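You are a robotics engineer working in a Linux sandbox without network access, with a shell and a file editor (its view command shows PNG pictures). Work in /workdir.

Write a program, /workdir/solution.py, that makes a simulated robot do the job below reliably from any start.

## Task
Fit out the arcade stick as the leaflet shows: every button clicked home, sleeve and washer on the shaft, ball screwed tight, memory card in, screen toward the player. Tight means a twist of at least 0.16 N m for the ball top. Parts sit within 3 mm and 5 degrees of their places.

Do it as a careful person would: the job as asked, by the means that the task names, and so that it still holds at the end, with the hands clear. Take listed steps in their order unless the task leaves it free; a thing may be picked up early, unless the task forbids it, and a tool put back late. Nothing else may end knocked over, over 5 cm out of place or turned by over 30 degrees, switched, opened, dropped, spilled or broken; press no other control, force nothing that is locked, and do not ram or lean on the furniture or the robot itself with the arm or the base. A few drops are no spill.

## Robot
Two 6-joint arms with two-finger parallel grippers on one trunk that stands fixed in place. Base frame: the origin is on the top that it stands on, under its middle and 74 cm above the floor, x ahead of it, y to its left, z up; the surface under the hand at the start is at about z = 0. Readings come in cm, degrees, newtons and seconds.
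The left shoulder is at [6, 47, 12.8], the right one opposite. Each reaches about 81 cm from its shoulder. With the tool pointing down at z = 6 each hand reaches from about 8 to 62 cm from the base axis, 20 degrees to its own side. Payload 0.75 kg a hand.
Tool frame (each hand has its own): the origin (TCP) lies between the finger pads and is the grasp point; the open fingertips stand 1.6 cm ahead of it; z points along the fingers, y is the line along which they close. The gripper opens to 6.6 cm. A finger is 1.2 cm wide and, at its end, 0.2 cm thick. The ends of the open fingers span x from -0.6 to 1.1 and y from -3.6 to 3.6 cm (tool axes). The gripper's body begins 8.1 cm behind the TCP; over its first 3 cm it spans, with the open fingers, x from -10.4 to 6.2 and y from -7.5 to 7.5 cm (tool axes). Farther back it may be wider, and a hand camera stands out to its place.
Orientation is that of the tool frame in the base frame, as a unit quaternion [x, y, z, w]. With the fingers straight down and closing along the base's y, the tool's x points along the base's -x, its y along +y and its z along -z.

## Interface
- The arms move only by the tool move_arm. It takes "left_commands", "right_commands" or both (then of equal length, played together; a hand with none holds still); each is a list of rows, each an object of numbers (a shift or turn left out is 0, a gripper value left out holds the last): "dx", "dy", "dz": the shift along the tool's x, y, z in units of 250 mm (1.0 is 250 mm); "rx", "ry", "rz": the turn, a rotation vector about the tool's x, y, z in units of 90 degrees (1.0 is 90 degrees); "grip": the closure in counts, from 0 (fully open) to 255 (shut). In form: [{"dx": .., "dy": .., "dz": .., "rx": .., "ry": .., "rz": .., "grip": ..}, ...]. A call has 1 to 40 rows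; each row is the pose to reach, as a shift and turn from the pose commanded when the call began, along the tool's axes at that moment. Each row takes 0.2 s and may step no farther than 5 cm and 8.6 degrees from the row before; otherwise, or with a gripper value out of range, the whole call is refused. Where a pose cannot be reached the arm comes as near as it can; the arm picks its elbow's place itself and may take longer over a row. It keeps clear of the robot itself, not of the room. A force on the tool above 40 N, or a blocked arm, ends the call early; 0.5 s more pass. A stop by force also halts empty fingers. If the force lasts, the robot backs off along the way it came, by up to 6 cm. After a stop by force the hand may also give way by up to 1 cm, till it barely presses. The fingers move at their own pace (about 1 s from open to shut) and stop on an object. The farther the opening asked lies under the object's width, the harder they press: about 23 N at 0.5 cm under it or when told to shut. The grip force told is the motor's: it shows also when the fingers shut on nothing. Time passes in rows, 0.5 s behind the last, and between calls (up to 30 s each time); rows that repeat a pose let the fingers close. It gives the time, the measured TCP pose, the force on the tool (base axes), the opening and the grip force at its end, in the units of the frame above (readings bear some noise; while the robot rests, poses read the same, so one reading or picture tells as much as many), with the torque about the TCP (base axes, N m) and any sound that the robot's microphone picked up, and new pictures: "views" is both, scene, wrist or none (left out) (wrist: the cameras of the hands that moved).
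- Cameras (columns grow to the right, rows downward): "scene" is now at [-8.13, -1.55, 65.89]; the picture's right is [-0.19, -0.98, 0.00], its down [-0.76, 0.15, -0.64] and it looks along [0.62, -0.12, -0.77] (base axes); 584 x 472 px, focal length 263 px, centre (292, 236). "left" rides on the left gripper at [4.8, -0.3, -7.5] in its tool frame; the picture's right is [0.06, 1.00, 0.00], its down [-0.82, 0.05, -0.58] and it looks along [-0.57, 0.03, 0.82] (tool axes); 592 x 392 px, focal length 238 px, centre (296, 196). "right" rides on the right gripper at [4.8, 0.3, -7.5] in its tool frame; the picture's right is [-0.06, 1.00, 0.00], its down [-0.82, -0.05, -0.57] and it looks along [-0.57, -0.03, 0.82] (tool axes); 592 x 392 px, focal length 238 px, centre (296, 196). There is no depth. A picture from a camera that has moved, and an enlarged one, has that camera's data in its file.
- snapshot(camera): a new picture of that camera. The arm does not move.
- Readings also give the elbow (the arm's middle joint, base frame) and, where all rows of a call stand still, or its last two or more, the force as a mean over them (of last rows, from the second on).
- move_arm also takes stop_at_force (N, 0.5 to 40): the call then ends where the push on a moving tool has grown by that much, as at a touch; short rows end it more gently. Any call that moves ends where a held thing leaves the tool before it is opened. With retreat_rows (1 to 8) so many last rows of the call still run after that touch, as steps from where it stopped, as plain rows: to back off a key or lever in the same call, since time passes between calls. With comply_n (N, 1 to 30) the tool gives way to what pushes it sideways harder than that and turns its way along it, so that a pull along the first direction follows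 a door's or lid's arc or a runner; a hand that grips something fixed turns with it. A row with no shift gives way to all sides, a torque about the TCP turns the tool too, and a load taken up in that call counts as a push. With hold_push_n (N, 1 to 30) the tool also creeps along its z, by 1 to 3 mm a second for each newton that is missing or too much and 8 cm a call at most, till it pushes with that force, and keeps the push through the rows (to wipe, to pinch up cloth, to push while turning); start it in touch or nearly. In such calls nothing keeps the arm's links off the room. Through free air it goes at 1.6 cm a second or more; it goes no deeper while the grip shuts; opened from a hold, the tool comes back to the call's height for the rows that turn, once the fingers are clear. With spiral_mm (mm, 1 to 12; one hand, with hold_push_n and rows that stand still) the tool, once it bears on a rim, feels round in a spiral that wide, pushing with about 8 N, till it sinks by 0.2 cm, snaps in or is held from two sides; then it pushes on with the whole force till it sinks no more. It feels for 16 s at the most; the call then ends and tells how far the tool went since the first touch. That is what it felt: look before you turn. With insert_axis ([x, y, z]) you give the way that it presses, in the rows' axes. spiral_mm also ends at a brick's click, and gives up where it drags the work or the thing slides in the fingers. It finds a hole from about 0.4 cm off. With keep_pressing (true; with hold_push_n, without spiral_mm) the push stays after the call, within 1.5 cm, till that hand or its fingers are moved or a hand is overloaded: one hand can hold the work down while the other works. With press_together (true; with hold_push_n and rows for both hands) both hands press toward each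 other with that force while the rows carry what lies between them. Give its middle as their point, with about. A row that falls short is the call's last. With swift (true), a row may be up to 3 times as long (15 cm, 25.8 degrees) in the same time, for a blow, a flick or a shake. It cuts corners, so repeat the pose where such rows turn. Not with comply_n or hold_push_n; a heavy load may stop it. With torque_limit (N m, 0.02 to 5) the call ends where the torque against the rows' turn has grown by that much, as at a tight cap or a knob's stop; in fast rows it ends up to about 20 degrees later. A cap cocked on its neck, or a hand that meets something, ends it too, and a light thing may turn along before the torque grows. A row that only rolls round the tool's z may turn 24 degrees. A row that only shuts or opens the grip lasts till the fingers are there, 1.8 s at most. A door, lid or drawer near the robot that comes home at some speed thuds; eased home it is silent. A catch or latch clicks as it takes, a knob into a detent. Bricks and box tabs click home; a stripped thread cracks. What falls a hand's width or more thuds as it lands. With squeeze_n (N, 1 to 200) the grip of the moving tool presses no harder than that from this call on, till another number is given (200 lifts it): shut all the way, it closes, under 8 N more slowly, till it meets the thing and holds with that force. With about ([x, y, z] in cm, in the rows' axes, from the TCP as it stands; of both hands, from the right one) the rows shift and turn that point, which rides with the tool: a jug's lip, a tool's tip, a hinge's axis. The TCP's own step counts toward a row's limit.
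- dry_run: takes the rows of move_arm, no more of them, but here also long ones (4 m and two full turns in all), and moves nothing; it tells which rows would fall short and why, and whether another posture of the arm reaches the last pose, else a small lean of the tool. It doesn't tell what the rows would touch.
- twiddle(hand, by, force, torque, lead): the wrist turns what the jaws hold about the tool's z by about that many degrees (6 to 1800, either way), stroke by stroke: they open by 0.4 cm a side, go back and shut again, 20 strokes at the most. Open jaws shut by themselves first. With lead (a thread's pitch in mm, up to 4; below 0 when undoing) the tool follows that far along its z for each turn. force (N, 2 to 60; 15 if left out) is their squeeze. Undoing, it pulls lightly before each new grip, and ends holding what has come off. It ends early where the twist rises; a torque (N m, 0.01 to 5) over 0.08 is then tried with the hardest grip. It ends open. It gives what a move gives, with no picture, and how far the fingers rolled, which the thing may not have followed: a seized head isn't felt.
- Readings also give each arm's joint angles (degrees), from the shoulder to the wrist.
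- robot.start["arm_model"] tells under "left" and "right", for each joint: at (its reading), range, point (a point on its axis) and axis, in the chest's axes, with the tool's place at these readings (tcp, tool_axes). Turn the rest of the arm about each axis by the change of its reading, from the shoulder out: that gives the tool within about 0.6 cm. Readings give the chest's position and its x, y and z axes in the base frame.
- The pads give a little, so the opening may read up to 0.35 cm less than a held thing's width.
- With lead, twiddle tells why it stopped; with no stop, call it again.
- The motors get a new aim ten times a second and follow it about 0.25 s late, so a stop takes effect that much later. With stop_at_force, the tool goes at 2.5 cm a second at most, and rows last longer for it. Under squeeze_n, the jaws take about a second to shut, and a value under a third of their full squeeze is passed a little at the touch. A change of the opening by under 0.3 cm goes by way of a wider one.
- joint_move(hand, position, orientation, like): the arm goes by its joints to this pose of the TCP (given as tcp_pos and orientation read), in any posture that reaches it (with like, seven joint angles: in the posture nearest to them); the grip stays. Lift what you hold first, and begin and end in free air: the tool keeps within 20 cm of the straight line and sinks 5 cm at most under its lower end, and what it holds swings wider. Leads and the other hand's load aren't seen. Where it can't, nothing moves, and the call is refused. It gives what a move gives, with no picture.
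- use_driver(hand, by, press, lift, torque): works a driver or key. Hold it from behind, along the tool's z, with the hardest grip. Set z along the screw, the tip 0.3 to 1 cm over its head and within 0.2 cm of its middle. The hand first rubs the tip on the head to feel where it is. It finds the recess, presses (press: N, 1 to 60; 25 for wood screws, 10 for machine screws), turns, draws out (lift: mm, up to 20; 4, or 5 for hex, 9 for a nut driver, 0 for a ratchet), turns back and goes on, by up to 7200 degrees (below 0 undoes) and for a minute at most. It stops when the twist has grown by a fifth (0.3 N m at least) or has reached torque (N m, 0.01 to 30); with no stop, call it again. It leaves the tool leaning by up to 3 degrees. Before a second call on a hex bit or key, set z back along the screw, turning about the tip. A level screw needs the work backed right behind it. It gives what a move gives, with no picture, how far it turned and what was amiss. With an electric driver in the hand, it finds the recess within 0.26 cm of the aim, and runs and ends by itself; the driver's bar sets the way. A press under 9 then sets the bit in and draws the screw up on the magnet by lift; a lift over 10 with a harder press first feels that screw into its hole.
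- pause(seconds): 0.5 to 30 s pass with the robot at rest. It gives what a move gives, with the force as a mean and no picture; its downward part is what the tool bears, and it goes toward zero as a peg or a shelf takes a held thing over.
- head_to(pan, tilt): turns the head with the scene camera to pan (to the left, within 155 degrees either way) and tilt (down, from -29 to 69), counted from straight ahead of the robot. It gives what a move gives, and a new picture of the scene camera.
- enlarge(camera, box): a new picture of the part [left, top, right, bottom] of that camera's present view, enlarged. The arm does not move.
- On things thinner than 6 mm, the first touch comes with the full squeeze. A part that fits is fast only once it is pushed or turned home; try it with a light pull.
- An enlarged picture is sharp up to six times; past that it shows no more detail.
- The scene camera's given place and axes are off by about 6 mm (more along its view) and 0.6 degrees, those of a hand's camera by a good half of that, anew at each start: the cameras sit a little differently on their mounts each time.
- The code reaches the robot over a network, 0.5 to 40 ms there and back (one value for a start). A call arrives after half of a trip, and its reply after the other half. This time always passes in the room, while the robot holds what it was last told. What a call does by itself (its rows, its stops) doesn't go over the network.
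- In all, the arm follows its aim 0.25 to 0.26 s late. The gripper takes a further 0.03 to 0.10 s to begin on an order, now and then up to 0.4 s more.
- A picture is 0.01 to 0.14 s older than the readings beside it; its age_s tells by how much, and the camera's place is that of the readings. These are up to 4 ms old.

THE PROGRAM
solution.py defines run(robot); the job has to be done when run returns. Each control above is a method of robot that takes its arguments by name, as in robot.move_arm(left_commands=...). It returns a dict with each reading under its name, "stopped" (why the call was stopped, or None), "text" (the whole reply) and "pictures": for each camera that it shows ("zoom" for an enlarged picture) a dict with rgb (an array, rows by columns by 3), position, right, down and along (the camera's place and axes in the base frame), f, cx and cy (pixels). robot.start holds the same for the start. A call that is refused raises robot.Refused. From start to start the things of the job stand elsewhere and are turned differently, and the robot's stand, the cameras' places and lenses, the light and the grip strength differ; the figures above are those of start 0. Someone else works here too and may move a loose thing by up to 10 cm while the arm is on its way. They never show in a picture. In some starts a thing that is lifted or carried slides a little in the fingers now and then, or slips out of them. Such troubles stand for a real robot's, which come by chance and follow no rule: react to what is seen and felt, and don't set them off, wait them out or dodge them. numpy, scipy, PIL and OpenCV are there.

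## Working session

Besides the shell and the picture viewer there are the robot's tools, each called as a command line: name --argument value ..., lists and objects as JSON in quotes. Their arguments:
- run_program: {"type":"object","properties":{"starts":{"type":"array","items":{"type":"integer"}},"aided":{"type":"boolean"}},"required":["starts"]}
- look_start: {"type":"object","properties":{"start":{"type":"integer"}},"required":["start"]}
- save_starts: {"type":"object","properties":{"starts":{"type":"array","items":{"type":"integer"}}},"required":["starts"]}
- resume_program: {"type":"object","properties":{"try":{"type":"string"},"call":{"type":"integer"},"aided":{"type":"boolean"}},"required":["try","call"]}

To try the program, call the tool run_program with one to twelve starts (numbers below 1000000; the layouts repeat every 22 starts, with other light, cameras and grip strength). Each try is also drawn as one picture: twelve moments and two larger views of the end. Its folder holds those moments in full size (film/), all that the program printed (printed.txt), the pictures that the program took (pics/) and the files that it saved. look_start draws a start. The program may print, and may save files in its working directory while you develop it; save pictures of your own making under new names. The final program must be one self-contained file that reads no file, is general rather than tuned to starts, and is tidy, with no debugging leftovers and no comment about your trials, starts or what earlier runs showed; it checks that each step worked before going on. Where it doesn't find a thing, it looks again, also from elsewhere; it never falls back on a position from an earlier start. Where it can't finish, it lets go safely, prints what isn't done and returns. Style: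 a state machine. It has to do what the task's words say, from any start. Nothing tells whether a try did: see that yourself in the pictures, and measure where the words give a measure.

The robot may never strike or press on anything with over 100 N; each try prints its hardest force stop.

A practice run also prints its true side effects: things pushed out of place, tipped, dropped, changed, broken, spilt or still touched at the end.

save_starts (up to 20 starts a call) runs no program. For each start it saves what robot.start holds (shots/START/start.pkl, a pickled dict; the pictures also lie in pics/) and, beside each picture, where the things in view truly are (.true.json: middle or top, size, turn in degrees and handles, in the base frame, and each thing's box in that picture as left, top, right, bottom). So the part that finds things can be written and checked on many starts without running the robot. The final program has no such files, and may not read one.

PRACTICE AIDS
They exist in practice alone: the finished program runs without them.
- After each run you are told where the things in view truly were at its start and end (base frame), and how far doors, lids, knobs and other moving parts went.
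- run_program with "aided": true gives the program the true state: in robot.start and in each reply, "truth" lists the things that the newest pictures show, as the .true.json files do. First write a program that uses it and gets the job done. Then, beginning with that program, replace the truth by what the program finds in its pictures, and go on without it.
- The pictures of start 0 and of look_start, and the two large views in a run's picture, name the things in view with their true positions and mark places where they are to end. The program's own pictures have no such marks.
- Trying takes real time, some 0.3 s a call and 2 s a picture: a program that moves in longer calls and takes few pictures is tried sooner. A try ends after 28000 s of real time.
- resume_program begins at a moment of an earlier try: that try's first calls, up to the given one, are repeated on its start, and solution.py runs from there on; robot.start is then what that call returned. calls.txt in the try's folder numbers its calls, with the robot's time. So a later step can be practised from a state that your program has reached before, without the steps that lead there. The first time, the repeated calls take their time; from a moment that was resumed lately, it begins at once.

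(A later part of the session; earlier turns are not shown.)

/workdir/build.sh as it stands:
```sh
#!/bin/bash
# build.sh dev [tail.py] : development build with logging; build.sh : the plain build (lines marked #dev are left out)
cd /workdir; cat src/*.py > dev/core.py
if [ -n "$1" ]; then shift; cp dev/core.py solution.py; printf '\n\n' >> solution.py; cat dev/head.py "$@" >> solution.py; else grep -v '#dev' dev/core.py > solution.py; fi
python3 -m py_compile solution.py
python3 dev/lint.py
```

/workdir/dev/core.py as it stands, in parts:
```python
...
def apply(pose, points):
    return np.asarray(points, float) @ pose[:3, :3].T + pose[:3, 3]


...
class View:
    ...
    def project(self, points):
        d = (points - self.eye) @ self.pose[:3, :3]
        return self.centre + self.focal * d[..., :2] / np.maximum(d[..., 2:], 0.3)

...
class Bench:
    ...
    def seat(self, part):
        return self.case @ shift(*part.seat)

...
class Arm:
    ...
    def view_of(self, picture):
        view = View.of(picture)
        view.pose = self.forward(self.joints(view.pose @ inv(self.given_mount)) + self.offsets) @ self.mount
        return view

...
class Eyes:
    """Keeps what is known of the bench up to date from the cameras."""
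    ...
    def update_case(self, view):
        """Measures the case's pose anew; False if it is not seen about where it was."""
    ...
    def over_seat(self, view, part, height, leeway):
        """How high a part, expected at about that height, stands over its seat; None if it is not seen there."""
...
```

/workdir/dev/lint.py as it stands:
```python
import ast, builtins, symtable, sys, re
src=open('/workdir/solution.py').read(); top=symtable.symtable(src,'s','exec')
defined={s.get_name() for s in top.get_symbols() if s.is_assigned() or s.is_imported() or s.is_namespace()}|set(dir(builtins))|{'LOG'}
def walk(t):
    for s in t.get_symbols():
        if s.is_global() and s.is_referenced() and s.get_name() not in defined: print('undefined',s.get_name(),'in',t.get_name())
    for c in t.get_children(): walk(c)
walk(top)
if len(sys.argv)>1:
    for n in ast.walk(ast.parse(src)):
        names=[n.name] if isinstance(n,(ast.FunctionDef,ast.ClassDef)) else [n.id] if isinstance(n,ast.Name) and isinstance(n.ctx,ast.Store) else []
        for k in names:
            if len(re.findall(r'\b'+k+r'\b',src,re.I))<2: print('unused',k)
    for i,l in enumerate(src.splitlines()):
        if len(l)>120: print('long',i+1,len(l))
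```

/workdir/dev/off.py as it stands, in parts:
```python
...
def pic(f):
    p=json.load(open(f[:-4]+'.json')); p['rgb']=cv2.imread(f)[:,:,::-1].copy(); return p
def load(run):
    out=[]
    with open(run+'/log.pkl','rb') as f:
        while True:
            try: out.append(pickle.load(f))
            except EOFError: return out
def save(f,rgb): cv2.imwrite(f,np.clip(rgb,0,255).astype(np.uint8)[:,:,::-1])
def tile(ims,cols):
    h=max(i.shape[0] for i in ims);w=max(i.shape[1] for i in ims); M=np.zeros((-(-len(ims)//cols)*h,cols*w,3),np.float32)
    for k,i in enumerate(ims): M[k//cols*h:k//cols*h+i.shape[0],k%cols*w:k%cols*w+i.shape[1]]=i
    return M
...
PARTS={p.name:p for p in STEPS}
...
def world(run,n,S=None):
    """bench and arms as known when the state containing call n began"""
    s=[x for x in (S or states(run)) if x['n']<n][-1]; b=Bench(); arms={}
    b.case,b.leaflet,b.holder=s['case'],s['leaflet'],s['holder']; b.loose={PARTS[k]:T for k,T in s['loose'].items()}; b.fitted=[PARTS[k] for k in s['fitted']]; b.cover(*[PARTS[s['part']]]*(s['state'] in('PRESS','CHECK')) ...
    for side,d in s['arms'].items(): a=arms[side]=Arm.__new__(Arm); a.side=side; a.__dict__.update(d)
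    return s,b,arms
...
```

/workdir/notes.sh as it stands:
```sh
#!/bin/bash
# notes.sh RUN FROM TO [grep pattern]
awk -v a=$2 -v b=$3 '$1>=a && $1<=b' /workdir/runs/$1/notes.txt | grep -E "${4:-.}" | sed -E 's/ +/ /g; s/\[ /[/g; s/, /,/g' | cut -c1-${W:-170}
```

run_program --starts '[11,12,13,14,15,16,17,18,19,20,21]'

```text
start 11: the program ran to its end; ended at 805 s after 586 calls; force stops 0; side effects: none; picture: runs/048_start11/film.png
truly, at the start (base frame, cm): arcade stick case middle [35.1, -19.6, 4.5], turned -84.0 degrees; shaft sleeve middle [17.8, 7.4, 1.3], turned 144.0 degrees; dust washer middle [32.6, 1.5, 1.9], turned -90.0 degrees; memory card middle [32.4, 10.9, 3.3], turned 167.0 degrees; large red button middle [20.2, -55.9, 1.5], turned 106.0 degrees; large yellow button middle [8.9, -27.1, 1.5], turned -148.0 degrees; large green button middle [20.3, -34.8, 1.5], turned 118.0 degrees; large blue button middle [50.5, -24.3, 1.5], turned 153.0 degrees; large white button middle [27.2, -40.2, 1.5], turned -152.0 degrees; large purple button middle [44.5, -48.5, 1.5], turned -86.0 degrees; small orange button middle [43.3, -39.0, 1.5], turned -59.0 degrees; small pink button middle [28.3, -49.4, 1.5], turned 23.0 degrees; ball top middle [20.5, 1.7, 1.6], turned -116.0 degrees; leaflet middle [64.2, 48.0, 13.3], turned -90.0 degrees; new fan middle [28.3, 30.5, 2.8], turned -90.0 degrees; red scrap tray middle [41.3, 29.0, 1.3], turned -90.0 degrees
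truly, at the end (base frame, cm): arcade stick case middle [35.0, -19.7, 4.5], turned -83.0 degrees; shaft sleeve middle [32.8, -11.2, 6.6], turned 86.0 degrees; dust washer middle [32.8, -11.2, 5.4], turned -142.0 degrees; memory card middle [40.9, -16.8, 5.0], turned -83.0 degrees; large red button middle [30.5, -21.1, 4.6], turned -141.0 degrees; large yellow button middle [32.3, -24.7, 4.6], turned 174.0 degrees; large green button middle [32.7, -28.5, 4.6], turned 115.0 degrees; large blue button middle [34.6, -21.3, 4.6], turned 163.0 degrees; large white button middle [36.3, -24.9, 4.6], turned -117.0 degrees; large purple button middle [36.8, -28.7, 4.6], turned -53.0 degrees; small orange button middle [42.0, -25.8, 4.6], turned -24.0 degrees; small pink button middle [38.8, -38.9, 1.3], turned -39.0 degrees; ball top middle [32.8, -11.1, 9.7], turned -164.0 degrees; new fan middle [28.3, 30.5, 2.8], turned -90.0 degrees; fan holder middle [28.3, 30.5, 0.9], turned -90.0 degrees; memory module middle [25.0, -67.6, 2.4], turned 0.0 degrees
red button: GRASP was cut short (out of reach)
red button: GRASP was cut short (out of reach)
pink button: CARRY was cut short (stopped in row 14 (right hand): the held thing left the tool; the commanded pose is now the measured one)
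The arcade stick is fitted out.

start 12: the program ran to its end; ended at 904 s after 606 calls; force stops 0; side effects: none; picture: runs/048_start12/film.png
truly, at the start (base frame, cm): arcade stick case middle [28.5, -15.8, 4.5], turned -91.0 degrees; shaft sleeve middle [19.5, 7.0, 1.3], turned 131.0 degrees; dust washer middle [32.1, 9.7, 1.9], turned -89.0 degrees; memory card middle [43.0, 17.1, 3.3], turned 75.0 degrees; large red button middle [30.5, -37.3, 1.5], turned 40.0 degrees; large yellow button middle [19.2, -39.5, 1.5], turned 121.0 degrees; large green button middle [28.4, -47.3, 1.5], turned -158.0 degrees; large blue button middle [14.0, -3.9, 1.5], turned 126.0 degrees; large white button middle [40.9, -34.9, 1.5], turned 177.0 degrees; large purple button middle [49.6, -47.9, 1.5], turned -143.0 degrees; small orange button middle [14.9, -32.6, 1.5], turned 168.0 degrees; small pink button middle [16.0, -15.2, 1.5], turned 136.0 degrees; ball top middle [41.3, -18.4, 1.6], turned 78.0 degrees; leaflet middle [59.1, 53.0, 13.3], turned -90.0 degrees; red scrap tray middle [36.3, 34.0, 1.3], turned -90.0 degrees; new fan middle [23.3, 35.5, 2.8], turned -90.0 degrees
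truly, at the end (base frame, cm): arcade stick case middle [28.6, -15.8, 4.5], turned -91.0 degrees; shaft sleeve middle [27.4, -7.0, 6.6], turned 76.0 degrees; dust washer middle [27.4, -7.0, 5.4], turned -148.0 degrees; memory card middle [34.8, -13.6, 5.0], turned -91.0 degrees; large red button middle [23.9, -16.5, 4.6], turned 71.0 degrees; large yellow button middle [25.2, -20.3, 4.6], turned 146.0 degrees; large green button middle [25.2, -24.1, 4.6], turned -125.0 degrees; large blue button middle [27.9, -17.3, 4.6], turned 117.0 degrees; large white button middle [29.2, -21.1, 4.6], turned -159.0 degrees; large purple button middle [29.2, -24.9, 4.6], turned -94.0 degrees; small orange button middle [34.7, -22.6, 4.6], turned 150.0 degrees; small pink button middle [34.6, -26.4, 4.6], turned -170.0 degrees; ball top middle [27.4, -7.0, 9.7], turned -116.0 degrees; new fan middle [23.3, 35.5, 2.8], turned -90.0 degrees; fan holder middle [23.3, 35.5, 0.9], turned -90.0 degrees; red scrap tray middle [36.3, 34.0, 1.3], turned -90.0 degrees
The arcade stick is fitted out.

start 13: the program ran to its end; ended at 865 s after 610 calls; force stops 0; side effects: none; picture: runs/048_start13/film.png
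truly, at the start (base frame, cm): arcade stick case middle [33.5, -13.1, 4.5], turned -88.0 degrees; shaft sleeve middle [48.7, -2.9, 1.3], turned -64.0 degrees; dust washer middle [38.5, 7.2, 1.9], turned -95.0 degrees; memory card middle [40.6, 18.9, 3.3], turned 64.0 degrees; large red button middle [30.9, -39.3, 1.5], turned -25.0 degrees; large yellow button middle [50.3, -25.1, 1.5], turned 140.0 degrees; large green button middle [46.6, -8.9, 1.5], turned 118.0 degrees; large blue button middle [13.6, -22.3, 1.5], turned -79.0 degrees; large white button middle [22.9, -33.0, 1.5], turned 66.0 degrees; large purple button middle [31.2, -49.6, 1.5], turned 112.0 degrees; small orange button middle [42.6, -34.3, 1.5], turned -75.0 degrees; small pink button middle [34.2, -32.1, 1.5], turned 50.0 degrees; ball top middle [49.4, 7.4, 1.6], turned 24.0 degrees; peg holder middle [38.5, 7.2, 1.2], turned -95.0 degrees; leaflet middle [64.2, -14.0, 13.3], turned -90.0 degrees; new fan middle [28.3, 35.5, 2.8], turned -90.0 degrees
truly, at the end (base frame, cm): arcade stick case middle [33.3, -13.2, 4.5], turned -88.0 degrees; shaft sleeve middle [31.8, -4.5, 6.6], turned -96.0 degrees; dust washer middle [31.7, -4.5, 5.4], turned -96.0 degrees; memory card middle [39.4, -10.8, 5.0], turned -88.0 degrees; large red button middle [28.7, -14.2, 4.6], turned 14.0 degrees; large yellow button middle [30.2, -18.0, 4.6], turned 140.0 degrees; large green button middle [30.3, -21.8, 4.6], turned 144.0 degrees; large blue button middle [32.8, -14.8, 4.6], turned -96.0 degrees; large white button middle [34.2, -18.5, 4.6], turned 91.0 degrees; large purple button middle [34.4, -22.3, 4.6], turned 170.0 degrees; small orange button middle [39.8, -19.8, 4.6], turned -51.0 degrees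; small pink button middle [39.9, -23.6, 4.6], turned 36.0 degrees; ball top middle [31.8, -4.5, 9.7], turned 12.0 degrees; new fan middle [28.3, 35.5, 2.8], turned -90.0 degrees; fan holder middle [28.3, 35.5, 0.9], turned -90.0 degrees; memory module middle [25.0, -62.5, 2.4], turned 0.0 degrees
The arcade stick is fitted out.

start 14: the program ran to its end; ended at 726 s after 552 calls; force stops 0; side effects: none; picture: runs/048_start14/film.png
truly, at the start (base frame, cm): arcade stick case middle [33.3, -14.0, 4.5], turned -90.0 degrees; shaft sleeve middle [15.4, -12.6, 1.3], turned -146.0 degrees; dust washer middle [35.5, 6.9, 1.9], turned -94.0 degrees; memory card middle [32.6, 15.9, 3.3], turned -114.0 degrees; large red button middle [30.2, -47.8, 1.5], turned -31.0 degrees; large yellow button middle [32.3, -34.0, 1.5], turned 31.0 degrees; large green button middle [37.8, -41.2, 1.5], turned 159.0 degrees; large blue button middle [51.0, -17.2, 1.5], turned -169.0 degrees; large white button middle [45.9, -5.6, 1.5], turned -27.0 degrees; large purple button middle [8.3, -31.6, 1.5], turned -72.0 degrees; small orange button middle [44.7, -37.7, 1.5], turned -106.0 degrees; small pink button middle [51.0, -40.8, 1.5], turned 124.0 degrees; ball top middle [18.0, 6.4, 1.6], turned -116.0 degrees; new fan middle [28.3, 35.5, 2.8], turned -90.0 degrees; red scrap tray middle [41.3, 34.0, 1.3], turned -90.0 degrees; leaflet middle [64.1, 53.0, 13.3], turned -90.0 degrees
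truly, at the end (base frame, cm): arcade stick case middle [27.4, -12.9, 4.5], turned -89.0 degrees; shaft sleeve middle [26.1, -4.1, 6.6], turned 55.0 degrees; dust washer middle [26.1, -4.0, 5.4], turned -121.0 degrees; memory card middle [33.6, -10.6, 5.0], turned -89.0 degrees; large red button middle [22.8, -13.7, 4.6], turned 41.0 degrees; large yellow button middle [24.2, -17.5, 4.6], turned 40.0 degrees; large green button middle [24.2, -21.3, 4.6], turned -169.0 degrees; large blue button middle [26.9, -14.4, 4.6], turned 162.0 degrees; large white button middle [28.2, -18.1, 4.6], turned -19.0 degrees; large purple button middle [28.2, -21.9, 4.6], turned -86.0 degrees; small orange button middle [33.7, -19.6, 4.6], turned -80.0 degrees; small pink button middle [33.7, -23.4, 4.6], turned 169.0 degrees; ball top middle [26.2, -4.1, 9.7], turned -23.0 degrees; new fan middle [28.3, 35.5, 2.8], turned -90.0 degrees; fan holder middle [28.3, 35.5, 0.9], turned -90.0 degrees; memory module middle [25.0, -62.5, 2.4], turned 0.0 degrees
The arcade stick is fitted out.

start 15: the program ran to its end; ended at 733 s after 536 calls; force stops 0; side effects: none; picture: runs/048_start15/film.png
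truly, at the start (base frame, cm): arcade stick case middle [33.6, -11.9, 4.5], turned -90.0 degrees; shaft sleeve middle [46.3, 11.9, 1.3], turned -10.0 degrees; dust washer middle [33.2, 6.7, 1.9], turned -87.0 degrees; memory card middle [19.6, 4.1, 3.3], turned 98.0 degrees; large red button middle [8.3, -21.8, 1.5], turned 179.0 degrees; large yellow button middle [34.6, -48.9, 1.5], turned -102.0 degrees; large green button middle [33.5, -30.1, 1.5], turned -11.0 degrees; large blue button middle [50.2, -13.4, 1.5], turned 99.0 degrees; large white button middle [35.6, -43.1, 1.5], turned -167.0 degrees; large purple button middle [49.8, -35.6, 1.5], turned 21.0 degrees; small orange button middle [27.9, -39.0, 1.5], turned 127.0 degrees; small pink button middle [50.0, -6.9, 1.5], turned -16.0 degrees; ball top middle [20.4, -11.4, 1.6], turned -161.0 degrees; new fan middle [28.3, 35.5, 2.8], turned -90.0 degrees; red scrap tray middle [41.3, 34.0, 1.3], turned -90.0 degrees; fan holder middle [28.3, 35.5, 0.9], turned -90.0 degrees
truly, at the end (base frame, cm): arcade stick case middle [33.6, -11.9, 4.5], turned -90.0 degrees; shaft sleeve middle [32.5, -3.1, 6.6], turned -35.0 degrees; dust washer middle [32.5, -3.1, 5.4], turned -86.0 degrees; memory card middle [39.8, -9.7, 5.0], turned -90.0 degrees; large red button middle [29.0, -12.7, 4.6], turned 146.0 degrees; large yellow button middle [30.3, -16.5, 4.6], turned -50.0 degrees; large green button middle [30.3, -20.3, 4.6], turned -42.0 degrees; large blue button middle [33.0, -13.4, 4.6], turned 120.0 degrees; large white button middle [34.3, -17.2, 4.6], turned -131.0 degrees; large purple button middle [34.3, -21.0, 4.6], turned -3.0 degrees; small orange button middle [39.8, -18.7, 4.6], turned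 148.0 degrees; small pink button middle [39.8, -22.5, 4.6], turned -12.0 degrees; ball top middle [32.5, -3.1, 9.7], turned -10.0 degrees; new fan middle [28.3, 35.5, 2.8], turned -90.0 degrees; fan holder middle [28.3, 35.5, 0.9], turned -90.0 degrees; memory module middle [25.0, -62.6, 2.4], turned 0.0 degrees
The arcade stick is fitted out.

start 16: the program ran to its end; ended at 986 s after 647 calls; force stops 0; side effects: none; picture: runs/048_start16/film.png
truly, at the start (base frame, cm): arcade stick case middle [30.2, -15.4, 4.5], turned -95.0 degrees; shaft sleeve middle [15.2, 5.0, 1.3], turned -97.0 degrees; dust washer middle [29.1, 4.6, 1.9], turned -84.0 degrees; memory card middle [33.7, 12.4, 3.3], turned -173.0 degrees; large red button middle [43.7, -24.4, 1.5], turned 166.0 degrees; large yellow button middle [16.4, -13.0, 1.5], turned 153.0 degrees; large green button middle [14.4, -27.3, 1.5], turned -122.0 degrees; large blue button middle [48.2, -39.7, 1.5], turned 12.0 degrees; large white button middle [14.6, -35.4, 1.5], turned 44.0 degrees; large purple button middle [44.9, -15.0, 1.5], turned -167.0 degrees; small orange button middle [35.1, -40.5, 1.5], turned -85.0 degrees; small pink button middle [43.9, -45.9, 1.5], turned 151.0 degrees; ball top middle [45.9, 7.0, 1.6], turned -166.0 degrees; peg holder middle [29.1, 4.6, 1.2], turned -84.0 degrees; leaflet middle [59.2, -14.0, 13.3], turned -90.0 degrees; new fan middle [23.3, 35.5, 2.8], turned -90.0 degrees
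truly, at the end (base frame, cm): arcade stick case middle [30.2, -15.5, 4.5], turned -95.0 degrees; shaft sleeve middle [29.6, -6.6, 6.6], turned -171.0 degrees; dust washer middle [29.6, -6.6, 5.4], turned 143.0 degrees; memory card middle [36.5, -13.7, 5.0], turned -94.0 degrees; large red button middle [25.5, -15.9, 4.6], turned 68.0 degrees; large yellow button middle [26.5, -19.8, 4.6], turned 118.0 degrees; large green button middle [26.2, -23.6, 4.6], turned -167.0 degrees; large blue button middle [29.5, -16.9, 4.6], turned 76.0 degrees; large white button middle [30.5, -20.8, 4.6], turned 43.0 degrees; large purple button middle [30.2, -24.6, 4.6], turned 161.0 degrees; small orange button middle [35.8, -22.7, 4.6], turned -47.0 degrees; small pink button middle [35.5, -26.5, 4.6], turned -174.0 degrees; ball top middle [29.7, -6.6, 9.7], turned -123.0 degrees; new fan middle [23.3, 35.5, 2.8], turned -90.0 degrees; fan holder middle [23.3, 35.5, 0.9], turned -90.0 degrees; red scrap tray middle [36.3, 34.0, 1.3], turned -90.0 degrees
The arcade stick is fitted out.

start 17: the program ran to its end; ended at 823 s after 572 calls; force stops 0; side effects: none; picture: runs/048_start17/film.png
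truly, at the start (base frame, cm): arcade stick case middle [22.3, -19.6, 4.5], turned -115.0 degrees; shaft sleeve middle [45.5, -17.7, 1.3], turned 167.0 degrees; dust washer middle [25.5, 2.4, 1.9], turned -89.0 degrees; memory card middle [23.9, 10.4, 3.3], turned 49.0 degrees; large red button middle [33.2, -43.3, 1.5], turned 33.0 degrees; large yellow button middle [41.4, -39.9, 1.5], turned -161.0 degrees; large green button middle [46.7, -29.5, 1.5], turned 38.0 degrees; large blue button middle [48.7, -39.6, 1.5], turned 146.0 degrees; large white button middle [40.5, 0.5, 1.5], turned -139.0 degrees; large purple button middle [44.3, -47.9, 1.5], turned 152.0 degrees; small orange button middle [49.6, -22.7, 1.5], turned 145.0 degrees; small pink button middle [40.7, -16.4, 1.5], turned 64.0 degrees; ball top middle [35.8, 11.3, 1.6], turned 94.0 degrees; leaflet middle [64.2, 48.0, 13.3], turned -90.0 degrees; new fan middle [28.3, 30.5, 2.8], turned -90.0 degrees; red scrap tray middle [41.3, 29.0, 1.3], turned -90.0 degrees
truly, at the end (base frame, cm): arcade stick case middle [22.3, -19.5, 4.5], turned -115.0 degrees; shaft sleeve middle [25.0, -11.0, 6.6], turned 118.0 degrees; dust washer middle [24.9, -11.0, 5.4], turned -163.0 degrees; memory card middle [28.9, -20.1, 5.0], turned -115.0 degrees; large red button middle [17.8, -18.4, 4.6], turned 120.0 degrees; large yellow button middle [17.4, -22.4, 4.6], turned -90.0 degrees; large green button middle [15.8, -25.8, 4.6], turned 105.0 degrees; large blue button middle [21.2, -20.7, 4.6], turned 167.0 degrees; large white button middle [20.8, -24.7, 4.6], turned -152.0 degrees; large purple button middle [19.2, -28.1, 4.6], turned -134.0 degrees; small orange button middle [25.2, -28.3, 4.6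], turned 129.0 degrees; small pink button middle [23.6, -31.8, 4.6], turned 84.0 degrees; ball top middle [24.9, -11.0, 9.7], turned -165.0 degrees; new fan middle [28.3, 30.5, 2.8], turned -90.0 degrees; fan holder middle [28.3, 30.5, 0.9], turned -90.0 degrees; memory module middle [25.0, -67.5, 2.4], turned 0.0 degrees
The arcade stick is fitted out.

start 18: the program ran to its end; ended at 747 s after 549 calls; force stops 0; side effects: none; picture: runs/048_start18/film.png
truly, at the start (base frame, cm): arcade stick case middle [28.3, -14.0, 4.5], turned -90.0 degrees; shaft sleeve middle [19.6, 14.6, 1.3], turned -38.0 degrees; dust washer middle [27.2, 5.7, 1.9], turned -87.0 degrees; memory card middle [32.5, 12.4, 3.3], turned 153.0 degrees; large red button middle [11.5, -19.4, 1.5], turned 138.0 degrees; large yellow button middle [43.3, -7.4, 1.5], turned 96.0 degrees; large green button middle [27.0, -42.6, 1.5], turned -80.0 degrees; large blue button middle [16.8, -34.4, 1.5], turned 68.0 degrees; large white button middle [39.5, -33.9, 1.5], turned -167.0 degrees; large purple button middle [42.8, -20.6, 1.5], turned 129.0 degrees; small orange button middle [31.1, -31.4, 1.5], turned -98.0 degrees; small pink button middle [41.8, -26.9, 1.5], turned -93.0 degrees; ball top middle [12.2, 7.2, 1.6], turned 132.0 degrees; peg holder middle [27.2, 5.7, 1.2], turned -87.0 degrees; leaflet middle [59.4, -10.0, 13.3], turned -88.0 degrees; processor fan middle [35.0, -63.5, 0.8], turned -90.0 degrees
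truly, at the end (base frame, cm): arcade stick case middle [27.8, -14.4, 4.5], turned -88.0 degrees; shaft sleeve middle [26.2, -5.6, 6.6], turned -110.0 degrees; dust washer middle [26.2, -5.6, 5.4], turned -128.0 degrees; memory card middle [33.8, -11.9, 5.0], turned -88.0 degrees; large red button middle [23.2, -15.4, 4.6], turned 111.0 degrees; large yellow button middle [24.6, -19.1, 4.6], turned 93.0 degrees; large green button middle [24.8, -22.9, 4.6], turned -26.0 degrees; large blue button middle [27.2, -15.9, 4.6], turned 74.0 degrees; large white button middle [28.6, -19.7, 4.6], turned -144.0 degrees; large purple button middle [28.8, -23.4, 4.6], turned 147.0 degrees; small orange button middle [34.2, -20.9, 4.6], turned -144.0 degrees; small pink button middle [34.3, -24.7, 4.6], turned -54.0 degrees; ball top middle [26.2, -5.6, 9.7], turned -151.0 degrees; new fan middle [23.3, 35.5, 2.8], turned -90.0 degrees; fan holder middle [23.3, 35.5, 0.9], turned -90.0 degrees; red scrap tray middle [36.3, 34.0, 1.3], turned -90.0 degrees
The arcade stick is fitted out.

start 19: the program ran to its end; ended at 732 s after 550 calls; force stops 0; side effects: none; picture: runs/048_start19/film.png
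truly, at the start (base frame, cm): arcade stick case middle [29.1, -15.8, 4.5], turned -90.0 degrees; shaft sleeve middle [5.4, -11.3, 1.3], turned -9.0 degrees; dust washer middle [32.2, 9.6, 1.9], turned -98.0 degrees; memory card middle [14.0, 2.0, 3.3], turned 5.0 degrees; large red button middle [11.1, -16.1, 1.5], turned -117.0 degrees; large yellow button middle [43.4, -20.7, 1.5], turned -30.0 degrees; large green button middle [23.5, -37.7, 1.5], turned -122.0 degrees; large blue button middle [42.3, -49.8, 1.5], turned 122.0 degrees; large white button middle [31.9, -36.2, 1.5], turned 77.0 degrees; large purple button middle [33.1, -42.2, 1.5], turned 171.0 degrees; small orange button middle [16.2, -34.7, 1.5], turned 92.0 degrees; small pink button middle [43.0, -26.7, 1.5], turned -5.0 degrees; ball top middle [45.7, -6.1, 1.6], turned 32.0 degrees; leaflet middle [59.1, 53.0, 13.3], turned -90.0 degrees; red scrap tray middle [36.3, 34.0, 1.3], turned -90.0 degrees; new fan middle [23.3, 35.5, 2.8], turned -90.0 degrees
truly, at the end (base frame, cm): arcade stick case middle [29.1, -15.9, 4.5], turned -90.0 degrees; shaft sleeve middle [27.8, -7.1, 6.6], turned 40.0 degrees; dust washer middle [27.8, -7.1, 5.4], turned -145.0 degrees; memory card middle [35.3, -13.7, 5.0], turned -90.0 degrees; large red button middle [24.5, -16.7, 4.6], turned -153.0 degrees; large yellow button middle [25.8, -20.5, 4.6], turned -32.0 degrees; large green button middle [25.8, -24.3, 4.6], turned -106.0 degrees; large blue button middle [28.5, -17.4, 4.6], turned -174.0 degrees; large white button middle [29.8, -21.2, 4.6], turned 117.0 degrees; large purple button middle [29.8, -25.0, 4.6], turned -152.0 degrees; small orange button middle [35.3, -22.7, 4.6], turned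 80.0 degrees; small pink button middle [35.2, -26.5, 4.7], turned -3.0 degrees; ball top middle [27.8, -7.1, 9.7], turned 48.0 degrees; new fan middle [23.3, 35.5, 2.8], turned -90.0 degrees; fan holder middle [23.3, 35.5, 0.9], turned -90.0 degrees; red scrap tray middle [36.3, 34.0, 1.3], turned -90.0 degrees
The arcade stick is fitted out.

start 20: the program ran to its end; ended at 793 s after 552 calls; force stops 0; side effects: none; picture: runs/048_start20/film.png
truly, at the start (base frame, cm): arcade stick case middle [26.1, -14.2, 4.5], turned 83.0 degrees; shaft sleeve middle [30.9, 15.7, 1.3], turned -23.0 degrees; dust washer middle [37.6, 6.2, 1.9], turned -86.0 degrees; memory card middle [36.6, 16.7, 3.3], turned 129.0 degrees; large red button middle [24.1, -41.2, 1.5], turned 101.0 degrees; large yellow button middle [34.3, -33.7, 1.5], turned -125.0 degrees; large green button middle [31.5, -40.1, 1.5], turned 50.0 degrees; large blue button middle [42.7, -49.8, 1.5], turned -114.0 degrees; large white button middle [50.3, -43.7, 1.5], turned 130.0 degrees; large purple button middle [40.0, -35.1, 1.5], turned 2.0 degrees; small orange button middle [41.4, -7.6, 1.5], turned 88.0 degrees; small pink button middle [28.3, -47.5, 1.5], turned 112.0 degrees; ball top middle [47.3, -8.7, 1.6], turned 122.0 degrees; peg holder middle [37.6, 6.2, 1.2], turned -86.0 degrees; memory module middle [25.0, -62.5, 2.4], turned 0.0 degrees; processor fan middle [40.0, -63.5, 0.8], turned -90.0 degrees
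truly, at the end (base frame, cm): arcade stick case middle [26.1, -14.2, 4.5], turned 83.0 degrees; shaft sleeve middle [26.3, -23.1, 6.6], turned 7.0 degrees; dust washer middle [26.3, -23.1, 5.4], turned -87.0 degrees; memory card middle [19.7, -15.7, 5.0], turned 83.0 degrees; large red button middle [30.7, -14.0, 4.6], turned -179.0 degrees; large yellow button middle [29.9, -10.0, 4.6], turned -82.0 degrees; large green button middle [30.4, -6.3, 4.6], turned -177.0 degrees; large blue button middle [26.9, -12.8, 4.6], turned -48.0 degrees; large white button middle [26.0, -8.9, 4.6], turned 139.0 degrees; large purple button middle [26.5, -5.1, 4.6], turned -23.0 degrees; small orange button middle [20.7, -6.7, 4.6], turned 78.0 degrees; small pink button middle [21.2, -3.0, 4.6], turned 121.0 degrees; ball top middle [26.2, -23.1, 9.7], turned 160.0 degrees; new fan middle [28.3, 35.5, 2.8], turned -90.0 degrees; fan holder middle [28.3, 35.5, 0.9], turned -90.0 degrees; memory module middle [25.0, -62.5, 2.4], turned 0.0 degrees
The arcade stick is fitted out.

start 21: the program ran to its end; ended at 758 s after 561 calls; force stops 0; side effects: none; picture: runs/048_start21/film.png
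truly, at the start (base frame, cm): arcade stick case middle [30.0, -15.7, 4.5], turned -94.0 degrees; shaft sleeve middle [14.9, -5.8, 1.3], turned 140.0 degrees; dust washer middle [28.8, 5.8, 1.9], turned -78.0 degrees; memory card middle [46.5, 10.8, 3.3], turned -108.0 degrees; large red button middle [11.7, -19.5, 1.5], turned 76.0 degrees; large yellow button middle [38.9, -33.8, 1.5], turned -7.0 degrees; large green button middle [22.0, -37.1, 1.5], turned 170.0 degrees; large blue button middle [8.9, -3.9, 1.5], turned -98.0 degrees; large white button middle [42.2, -47.6, 1.5], turned -169.0 degrees; large purple button middle [11.5, -35.0, 1.5], turned 47.0 degrees; small orange button middle [19.8, -45.1, 1.5], turned -170.0 degrees; small pink button middle [32.1, -43.9, 1.5], turned 13.0 degrees; ball top middle [16.6, 1.1, 1.6], turned -4.0 degrees; leaflet middle [59.1, 53.0, 13.3], turned -90.0 degrees; red scrap tray middle [36.3, 34.0, 1.3], turned -90.0 degrees; new fan middle [23.3, 35.5, 2.8], turned -90.0 degrees
truly, at the end (base frame, cm): arcade stick case middle [30.0, -15.7, 4.5], turned -94.0 degrees; shaft sleeve middle [29.4, -6.8, 6.6], turned 76.0 degrees; dust washer middle [29.4, -6.8, 5.4], turned -123.0 degrees; memory card middle [36.4, -13.8, 5.0], turned -94.0 degrees; large red button middle [25.4, -16.1, 4.6], turned 66.0 degrees; large yellow button middle [26.4, -20.0, 4.6], turned 52.0 degrees; large green button middle [26.2, -23.8, 4.6], turned -173.0 degrees; large blue button middle [29.3, -17.1, 4.6], turned -83.0 degrees; large white button middle [30.4, -21.0, 4.6], turned -112.0 degrees; large purple button middle [30.1, -24.8, 4.6], turned 32.0 degrees; small orange button middle [35.7, -22.9, 4.6], turned -131.0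 degrees; small pink button middle [35.5, -26.6, 4.6], turned 40.0 degrees; ball top middle [29.4, -6.8, 9.7], turned 98.0 degrees; new fan middle [23.3, 35.5, 2.8], turned -90.0 degrees; fan holder middle [23.3, 35.5, 0.9], turned -90.0 degrees; red scrap tray middle [36.3, 34.0, 1.3], turned -90.0 degrees
The arcade stick is fitted out.
```

```bash
cd /workdir; ls runs/048_start19/pics | grep png | wc -l; ls runs/048_start19/pics | grep png | tr '\n' ' ' | cut -c1-1500; echo; grep -n "snapshot\|enlarge\|head_to" runs/048_start19/calls.txt | awk '{printf "%s%s ",$1,substr($4,1,1)}' | sed 's/[0-9]*://g'; ./build.sh dev
```

```text
133
000_left.png 000_right.png 000_scene.png 003_scene.png 004_zoom.png 005_zoom.png 006_zoom.png 007_zoom.png 010_right.png 012_right.png 015_right.png 018_right.png 020_right.png 029_right.png 031_right.png 034_right.png 035_zoom.png 043_right.png 048_right.png 058_right.png 060_right.png 063_right.png 069_right.png 072_right.png 074_right.png 075_zoom.png 082_right.png 087_right.png 096_right.png 099_right.png 101_right.png 113_right.png 115_right.png 118_right.png 119_zoom.png 124_right.png 129_right.png 138_right.png 141_right.png 143_right.png 149_right.png 151_right.png 153_right.png 154_zoom.png 161_right.png 166_right.png 174_right.png 177_right.png 179_right.png 185_right.png 187_right.png 189_right.png 190_zoom.png 200_right.png 204_right.png 213_right.png 215_right.png 217_right.png 220_right.png 226_right.png 228_right.png 231_right.png 232_zoom.png 240_right.png 244_right.png 253_right.png 255_right.png 257_right.png 263_right.png 265_right.png 267_right.png 268_zoom.png 277_right.png 281_right.png 288_right.png 291_right.png 293_right.png 303_right.png 306_right.png 308_right.png 309_zoom.png 318_right.png 322_right.png 331_right.png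 333_right.png 334_zoom.png 336_right.png 338_right.png 347_right.png 349_right.png 351_right.png 352_zoom.png 367_right.png 371_right.png 380_right.png 382_right.png 383_zoom.png 385_right.png 387_right.png 394_right.png 397_right.png 399_right.png 400_zoom.png 412_right.png 416_right.png 419_right.png 421_right.png 431_right.png 433_r

3h 4e 5e 6e 7e 9s 11s 13s 15s 17s 24s 26s 28s 29e 36s 40s 48s 50s 52s 57s 59s 61s 62e 68s 72s 80s 82s 84s 94s 96s 98s 99e 104s 108s 116s 118s 120s 125s 127s 129s 130e 136s 140s 148s 150s 152s 157s 159s 161s 162e 171s 175s 183s 185s 187s 189s 195s 197s 199s 200e 208s 212s 220s 222s 224s 229s 231s 233s 234e 242s 246s 253s 255s 257s 267s 269s 271s 272e 281s 285s 293s 295s 296e 298s 300s 308s 310s 312s 313e 327s 331s 339s 341s 342e 344s 346s 353s 355s 357s 358e 370s 374s 376s 378s 388s 390s 392s 393e 398s 399e 402s 406s 408s 409e 411s 413s 419s 421s 423s 424e 440s 445s 454s 459s 466s 484s 502s 520s 536s 548s 
```

run_program --starts '[11,19]' --aided true

```text
start 11: the program ran to its end; ended at 799 s after 564 calls; force stops 0; side effects: none; picture: runs/049_start11/film.png
truly, at the start (base frame, cm): arcade stick case middle [35.1, -19.6, 4.5], turned -84.0 degrees; shaft sleeve middle [17.8, 7.4, 1.3], turned 144.0 degrees; dust washer middle [32.6, 1.5, 1.9], turned -90.0 degrees; memory card middle [32.4, 10.9, 3.3], turned 167.0 degrees; large red button middle [20.2, -55.9, 1.5], turned 106.0 degrees; large yellow button middle [8.9, -27.1, 1.5], turned -148.0 degrees; large green button middle [20.3, -34.8, 1.5], turned 118.0 degrees; large blue button middle [50.5, -24.3, 1.5], turned 153.0 degrees; large white button middle [27.2, -40.2, 1.5], turned -152.0 degrees; large purple button middle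 [44.5, -48.5, 1.5], turned -86.0 degrees; small orange button middle [43.3, -39.0, 1.5], turned -59.0 degrees; small pink button middle [28.3, -49.4, 1.5], turned 23.0 degrees; ball top middle [20.5, 1.7, 1.6], turned -116.0 degrees; leaflet middle [64.2, 48.0, 13.3], turned -90.0 degrees; new fan middle [28.3, 30.5, 2.8], turned -90.0 degrees; red scrap tray middle [41.3, 29.0, 1.3], turned -90.0 degrees
truly, at the end (base frame, cm): arcade stick case middle [35.0, -19.8, 4.5], turned -83.0 degrees; shaft sleeve middle [32.8, -11.2, 6.6], turned 100.0 degrees; dust washer middle [32.8, -11.2, 5.4], turned -113.0 degrees; memory card middle [40.9, -16.8, 5.0], turned -83.0 degrees; large red button middle [30.5, -21.1, 4.6], turned -126.0 degrees; large yellow button middle [32.3, -24.7, 4.6], turned -176.0 degrees; large green button middle [32.7, -28.5, 4.6], turned 112.0 degrees; large blue button middle [34.6, -21.3, 4.6], turned 156.0 degrees; large white button middle [36.3, -25.0, 4.6], turned -116.0 degrees; large purple button middle [36.8, -28.7, 4.6], turned -41.0 degrees; small orange button middle [42.0, -25.8, 4.6], turned -6.0 degrees; small pink button middle [42.4, -29.6, 4.6], turned 85.0 degrees; ball top middle [32.7, -11.2, 9.7], turned -162.0 degrees; new fan middle [28.3, 30.5, 2.8], turned -90.0 degrees; fan holder middle [28.3, 30.5, 0.9], turned -90.0 degrees; memory module middle [25.0, -67.6, 2.4], turned 0.0 degrees
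The arcade stick is fitted out.

start 19: the program ran to its end; ended at 708 s after 536 calls; force stops 0; side effects: none; picture: runs/049_start19/film.png
truly, at the start (base frame, cm): arcade stick case middle [29.1, -15.8, 4.5], turned -90.0 degrees; shaft sleeve middle [5.4, -11.3, 1.3], turned -9.0 degrees; dust washer middle [32.2, 9.6, 1.9], turned -98.0 degrees; memory card middle [14.0, 2.0, 3.3], turned 5.0 degrees; large red button middle [11.1, -16.1, 1.5], turned -117.0 degrees; large yellow button middle [43.4, -20.7, 1.5], turned -30.0 degrees; large green button middle [23.5, -37.7, 1.5], turned -122.0 degrees; large blue button middle [42.3, -49.8, 1.5], turned 122.0 degrees; large white button middle [31.9, -36.2, 1.5], turned 77.0 degrees; large purple button middle [33.1, -42.2, 1.5], turned 171.0 degrees; small orange button middle [16.2, -34.7, 1.5], turned 92.0 degrees; small pink button middle [43.0, -26.7, 1.5], turned -5.0 degrees; ball top middle [45.7, -6.1, 1.6], turned 32.0 degrees; leaflet middle [59.1, 53.0, 13.3], turned -90.0 degrees; red scrap tray middle [36.3, 34.0, 1.3], turned -90.0 degrees; new fan middle [23.3, 35.5, 2.8], turned -90.0 degrees
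truly, at the end (base frame, cm): arcade stick case middle [29.0, -16.0, 4.5], turned -90.0 degrees; shaft sleeve middle [27.6, -7.2, 6.6], turned 39.0 degrees; dust washer middle [27.6, -7.3, 5.4], turned -143.0 degrees; memory card middle [35.1, -13.8, 5.0], turned -89.0 degrees; large red button middle [24.4, -16.8, 4.6], turned -142.0 degrees; large yellow button middle [25.7, -20.6, 4.6], turned -25.0 degrees; large green button middle [25.7, -24.4, 4.6], turned -100.0 degrees; large blue button middle [28.4, -17.5, 4.6], turned -153.0 degrees; large white button middle [29.7, -21.3, 4.6], turned 109.0 degrees; large purple button middle [29.7, -25.1, 4.6], turned -146.0 degrees; small orange button middle [35.2, -22.8, 4.6], turned 81.0 degrees; small pink button middle [35.2, -26.6, 4.6], turned 12.0 degrees; ball top middle [27.7, -7.2, 9.7], turned 48.0 degrees; new fan middle [23.3, 35.5, 2.8], turned -90.0 degrees; fan holder middle [23.3, 35.5, 0.9], turned -90.0 degrees; red scrap tray middle [36.3, 34.0, 1.3], turned -90.0 degrees
The arcade stick is fitted out.
```

```bash
cd /workdir && sed -n 245,254p runs/048_start19/calls.txt; cat > /tmp/a.py <<'E'
from off import *
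import collections
last={}
for n,name,kw,r in load('runs/049_start19'):
    for l in r['text'].splitlines():
        if l.startswith('heard') and 200<n<300: print(n,l)
    for t in r.get('truth',[]):
        if 'pink' in t['name'] or 'orange' in t['name']:
            k=str(t['centre'][2])
            if last.get(t['name'])!=k: print(n,t)
            last[t['name']]=k
E
./py /tmp/a.py | cut -c1-200; W=150 ./notes.sh 049_start19 235 290 'press|check|over_seat| in '
```

```text
245 328.3 s move_arm
246 328.3 s snapshot
247 330.0 s move_arm
248 332.1 s move_arm
249 332.9 s move_arm
250 333.7 s move_arm
251 335.6 s move_arm
252 336.5 s move_arm
253 336.5 s snapshot
254 340.8 s move_arm
0 {'name': 'small orange button', 'centre': [16.2, -34.7, 1.5], 'size': [2.7, 2.7, 3.0], 'yaw': 92.0, 'tilt': 0, 'foot_top_z': [0.0, 3.0]}
0 {'name': 'small pink button', 'centre': [43.0, -26.7, 1.5], 'size': [2.7, 2.7, 3.0], 'yaw': -5.0, 'tilt': 0, 'foot_top_z': [0.0, 3.0]}
209 heard: snap
223 {'name': 'small pink button', 'centre': [43.2, -26.8, 4.4], 'size': [2.7, 2.7, 3.0], 'yaw': -6.0, 'tilt': 1, 'foot_top_z': [2.9, 6.0]}
225 {'name': 'small pink button', 'centre': [35.2, -26.6, 9.0], 'size': [2.7, 2.7, 3.0], 'yaw': 7.0, 'tilt': 0, 'foot_top_z': [7.5, 10.5]}
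227 {'name': 'small pink button', 'centre': [35.3, -26.5, 7.5], 'size': [2.7, 2.7, 3.0], 'yaw': 7.0, 'tilt': 0, 'foot_top_z': [6.0, 9.0]}
233 {'name': 'small pink button', 'centre': [35.2, -26.5, 6.6], 'size': [2.7, 2.7, 3.0], 'yaw': 7.0, 'tilt': 1, 'foot_top_z': [5.0, 8.1]}
234 {'name': 'small pink button', 'centre': [35.2, -26.5, 6.3], 'size': [2.7, 2.7, 3.0], 'yaw': 7.0, 'tilt': 1, 'foot_top_z': [4.7, 7.8]}
235 {'name': 'small pink button', 'centre': [35.2, -26.4, 5.8], 'size': [2.7, 2.7, 3.0], 'yaw': 7.0, 'tilt': 1, 'foot_top_z': [4.3, 7.4]}
237 {'name': 'small pink button', 'centre': [35.3, -26.4, 4.7], 'size': [2.7, 2.7, 3.0], 'yaw': 11.0, 'tilt': 0, 'foot_top_z': [3.2, 6.2]}
244 heard: snap
244 {'name': 'small pink button', 'centre': [35.3, -26.4, 4.6], 'size': [2.7, 2.7, 3.0], 'yaw': 11.0, 'tilt': 0, 'foot_top_z': [3.1, 6.1]}
259 {'name': 'small orange button', 'centre': [16.0, -35.0, 4.5], 'size': [2.7, 2.7, 3.0], 'yaw': 90.0, 'tilt': 1, 'foot_top_z': [3.0, 6.0]}
261 {'name': 'small orange button', 'centre': [35.1, -22.8, 9.2], 'size': [2.7, 2.7, 3.0], 'yaw': 84.0, 'tilt': 0, 'foot_top_z': [7.7, 10.7]}
263 {'name': 'small orange button', 'centre': [35.2, -22.8, 7.5], 'size': [2.7, 2.7, 3.0], 'yaw': 85.0, 'tilt': 1, 'foot_top_z': [6.0, 9.1]}
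266 {'name': 'small orange button', 'centre': [35.3, -22.6, 7.7], 'size': [2.7, 2.7, 3.0], 'yaw': 85.0, 'tilt': 1, 'foot_top_z': [6.2, 9.2]}
267 {'name': 'small orange button', 'centre': [35.2, -22.7, 6.6], 'size': [2.7, 2.7, 3.0], 'yaw': 85.0, 'tilt': 0, 'foot_top_z': [5.1, 8.1]}
268 {'name': 'small orange button', 'centre': [35.2, -22.7, 6.1], 'size': [2.7, 2.7, 3.0], 'yaw': 85.0, 'tilt': 0, 'foot_top_z': [4.6, 7.6]}
269 {'name': 'small orange button', 'centre': [35.2, -22.7, 6.0], 'size': [2.7, 2.7, 3.0], 'yaw': 85.0, 'tilt': 0, 'foot_top_z': [4.5, 7.5]}
271 {'name': 'small orange button', 'centre': [35.3, -22.7, 4.7], 'size': [2.7, 2.7, 3.0], 'yaw': 80.0, 'tilt': 0, 'foot_top_z': [3.2, 6.2]}
278 heard: snap
278 {'name': 'small orange button', 'centre': [35.3, -22.6, 4.6], 'size': [2.7, 2.7, 3.0], 'yaw': 80.0, 'tilt': 0, 'foot_top_z': [3.1, 6.1]}
236 in True [-0.08 -0.07 -1.01 0.28 1.08] [-0.6 -0.7 -1.3] [([35.2,-26.4,5.8],7.0,1)]
240 over_seat [-0. 0.02 0.11 -0.21 -0.22] 1.0
242 press [-0.12 -0.05 0.19] [0. -0.3 -0.4] 
243 press [0.09 0.11 0.16] [2. 1.4 1.2] 
244 press [0.06 0.11 0.01] [-2.2 -1.8 12.1] heard: snap
247 over_seat [-0.03 0.03 -0.09 -0.25 -0.16] 0.97
247 check -0.08548184504402645 [([35.3,-26.4,4.6],11.0,0)]
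270 in True [0.03 0.02 -0.84 -0.36 -0.69] [-1.1 -1.2 -0.9] [([35.2,-22.7,6.0],85.0,0)]
274 over_seat [0.01 0.02 0.09 -0.15 -0.16] 0.98
276 press [-0.1 -0.12 0.18] [-0.4 -0.6 -0.9] 
277 press [-0.02 -0.04 0.19] [-1.8 0.2 0.5] 
278 press [0.05 0.04 0.04] [-1. -2.1 10.8] heard: snap
281 over_seat [-0. 0.01 0.01 -0.29 -0.22] 1.0
281 check 0.011904994434833949 [([35.3,-22.6,4.6],80.0,0)]
```

```bash
cd /workdir && ls runs/048_start11/pics | grep png | tr '\n' ' ' | cut -c800-1500
```

```text
ng 225_right.png 228_scene.png 229_zoom.png 230_zoom.png 231_zoom.png 232_zoom.png 234_right.png 237_right.png 241_right.png 244_scene.png 245_zoom.png 246_zoom.png 247_zoom.png 248_zoom.png 250_right.png 252_right.png 261_right.png 263_right.png 265_right.png 266_zoom.png 272_right.png 276_right.png 284_right.png 286_right.png 288_right.png 295_right.png 300_right.png 302_right.png 304_right.png 306_right.png 311_right.png 314_right.png 316_right.png 317_zoom.png 323_right.png 327_right.png 337_right.png 339_right.png 340_zoom.png 342_right.png 344_right.png 351_right.png 353_right.png 355_right.png 356_zoom.png 365_right.png 370_right.png 377_right.png 380_right.png 381_zoom.png 384_right.p
```

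```bash
cd /workdir && rm -f /tmp/m?.png; cat > /tmp/a.py <<'E'
from off import *
ims=[]
s,b,arms=world('049_start19',245); A=arms['right']; E=Eyes.__new__(Eyes); E.bench=b; part=PARTS['pink button']
for f in ['048_start19/pics/281','048_start19/pics/288','048_start19/pics/322','048_start19/pics/331','049_start19/my/0240','049_start19/my/0247','049_start19/my/0274','049_start19/my/0281']:
    v=A.view_of(pic(f'runs/{f}_right.png')); v.rgb*=A.balance
    print(f,E.update_case(v),end=' '); E.over_seat(v,part,0,.3)
    c=v.project(apply(b.seat(part),[[0,0,2.5]]))[0].astype(int); k=4
    im=cv2.resize(np.pad(v.rgb,((80,80),(80,80),(0,0)))[c[1]+40:c[1]+120,c[0]+40:c[0]+120],None,fx=k,fy=k,interpolation=cv2.INTER_CUBIC)
    ims.append((im/255).clip(0,1)**.7*255)
save('/tmp/m1.png',tile(ims,4))
E
./py /tmp/a.py; cat > /tmp/b.py <<'E'
from off import *
import collections
# in aided runs: the button's true height at the snap and afterwards
C=collections.Counter()
for run in sorted(glob.glob('runs/03[0-6]*')+glob.glob('runs/049*')):
    H={}; 
    for n,name,kw,r in load(run):
        for t in r.get('truth',[]):
            if 'button' in t['name'] and 4.5<t['centre'][2]<4.9 and t.get('tilt',0)<5:
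                k=(t['centre'][2],*t['foot_top_z'])
                h=H.setdefault(t['name'],[])
                if not h or h[-1]!=k: h.append(k)
    for h in H.values(): C[tuple(h)]+=1
for k,c in C.most_common(12): print(c,k)
E
./py /tmp/b.py
```

```text
048_start19/pics/281 True over_seat [-0.02  0.    0.09 -0.32 -0.18] 1.0
048_start19/pics/288 True over_seat [-0.01 -0.01  0.1  -0.15 -0.3 ] 0.98
048_start19/pics/322 True over_seat [-0.01 -0.01  0.09 -0.06  0.1 ] 1.0
048_start19/pics/331 True over_seat [-0.01 -0.01  0.1  -0.08  0.06] 0.98
049_start19/my/0240 True over_seat [-0.01  0.02  0.11 -0.2  -0.21] 1.0
049_start19/my/0247 True over_seat [-0.03  0.03 -0.09 -0.25 -0.16] 0.97
049_start19/my/0274 True over_seat [ 0.    0.01 -0.03 -0.07 -0.  ] 1.0
049_start19/my/0281 True over_seat [-0.01  0.01 -0.01 -0.1   0.06] 0.98
179 ((4.7, 3.2, 6.2), (4.6, 3.1, 6.1))
34 ((4.6, 3.1, 6.1),)
15 ((4.6, 3.0, 6.1), (4.7, 3.2, 6.2), (4.6, 3.1, 6.1))
11 ((4.6, 3.1, 6.1), (4.7, 3.2, 6.2), (4.6, 3.1, 6.1))
5 ((4.7, 3.1, 6.2), (4.7, 3.2, 6.2), (4.6, 3.1, 6.1))
5 ((4.6, 3.1, 6.2), (4.7, 3.2, 6.2), (4.6, 3.1, 6.1))
2 ((4.6, 3.0, 6.1),)
2 ((4.7, 3.2, 6.2),)
1 ((4.7, 3.1, 6.2),)
1 ((4.6, 3.1, 6.1), (4.6, 3.0, 6.1), (4.7, 3.2, 6.2), (4.6, 3.1, 6.1))
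```

View /tmp/m1.png

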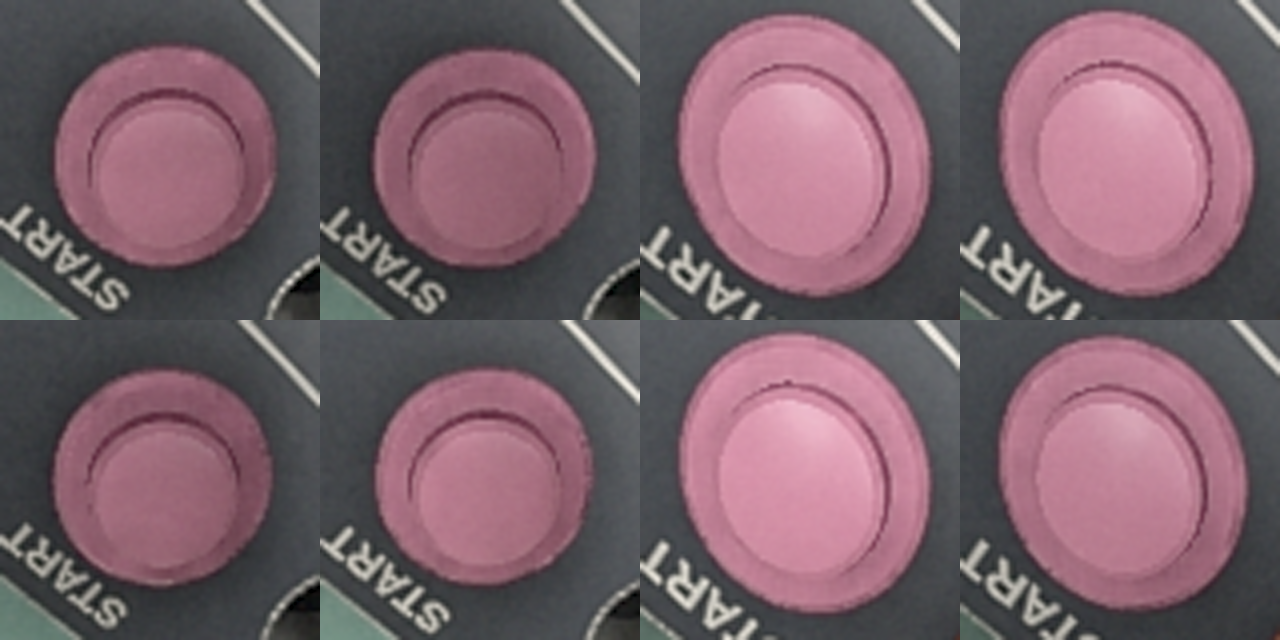

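```bash
cd /workdir && cat > solution.py <<'E'
def show(r):
    print([l for l in r['text'].splitlines() if l.startswith(('heard','right_tcp','right_force','clock'))],[(t['centre'],t['foot_top_z']) for t in r.get('truth',[]) if 'pink' in t['name']])
def run(robot):
    show(robot.start)
    for k in range(2):
        show(robot.pause(seconds=0.5)); show(robot.snapshot(camera='right'))
    show(robot.move_arm(right_commands=[{'dz':-0.02},{'dz':-0.05},{'dz':-0.08}],views='wrist'))
    for k in range(10):
        show(robot.move_arm(right_commands=[{'dz':0.05 if k==0 else 0.008}],views='wrist'))
    show(robot.move_arm(right_commands=[{'dz':-0.02},{'dz':-0.08},{'dz':-0.15}],views='wrist'))
E
cat > /tmp/b.py <<'E'
from off import *
import collections
C=collections.Counter()
for run in sorted(glob.glob('runs/0[234]*')):
    if not os.path.exists(run+'/log.pkl'): continue
    H={}; 
    for n,name,kw,r in load(run):
        for l in r['text'].splitlines():
            if l.startswith('heard'): C[l]+=1
        for t in r.get('truth',[]):
            if 'button' in t['name']: H[t['name']]=(n,t['centre'][2])
    for k,h in H.items():
        if h[1]==4.7: print(run,k,h,n)
print(C)
E
./py /tmp/b.py
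```

```text
runs/024_start7 large purple button (478, 4.7) 478
runs/031_start6 large purple button (1178, 4.7) 1178
runs/031_start7 small pink button (1437, 4.7) 1437
Counter({'heard: snap': 495, 'heard: thud': 8, 'heard: thud, thud': 1})
```

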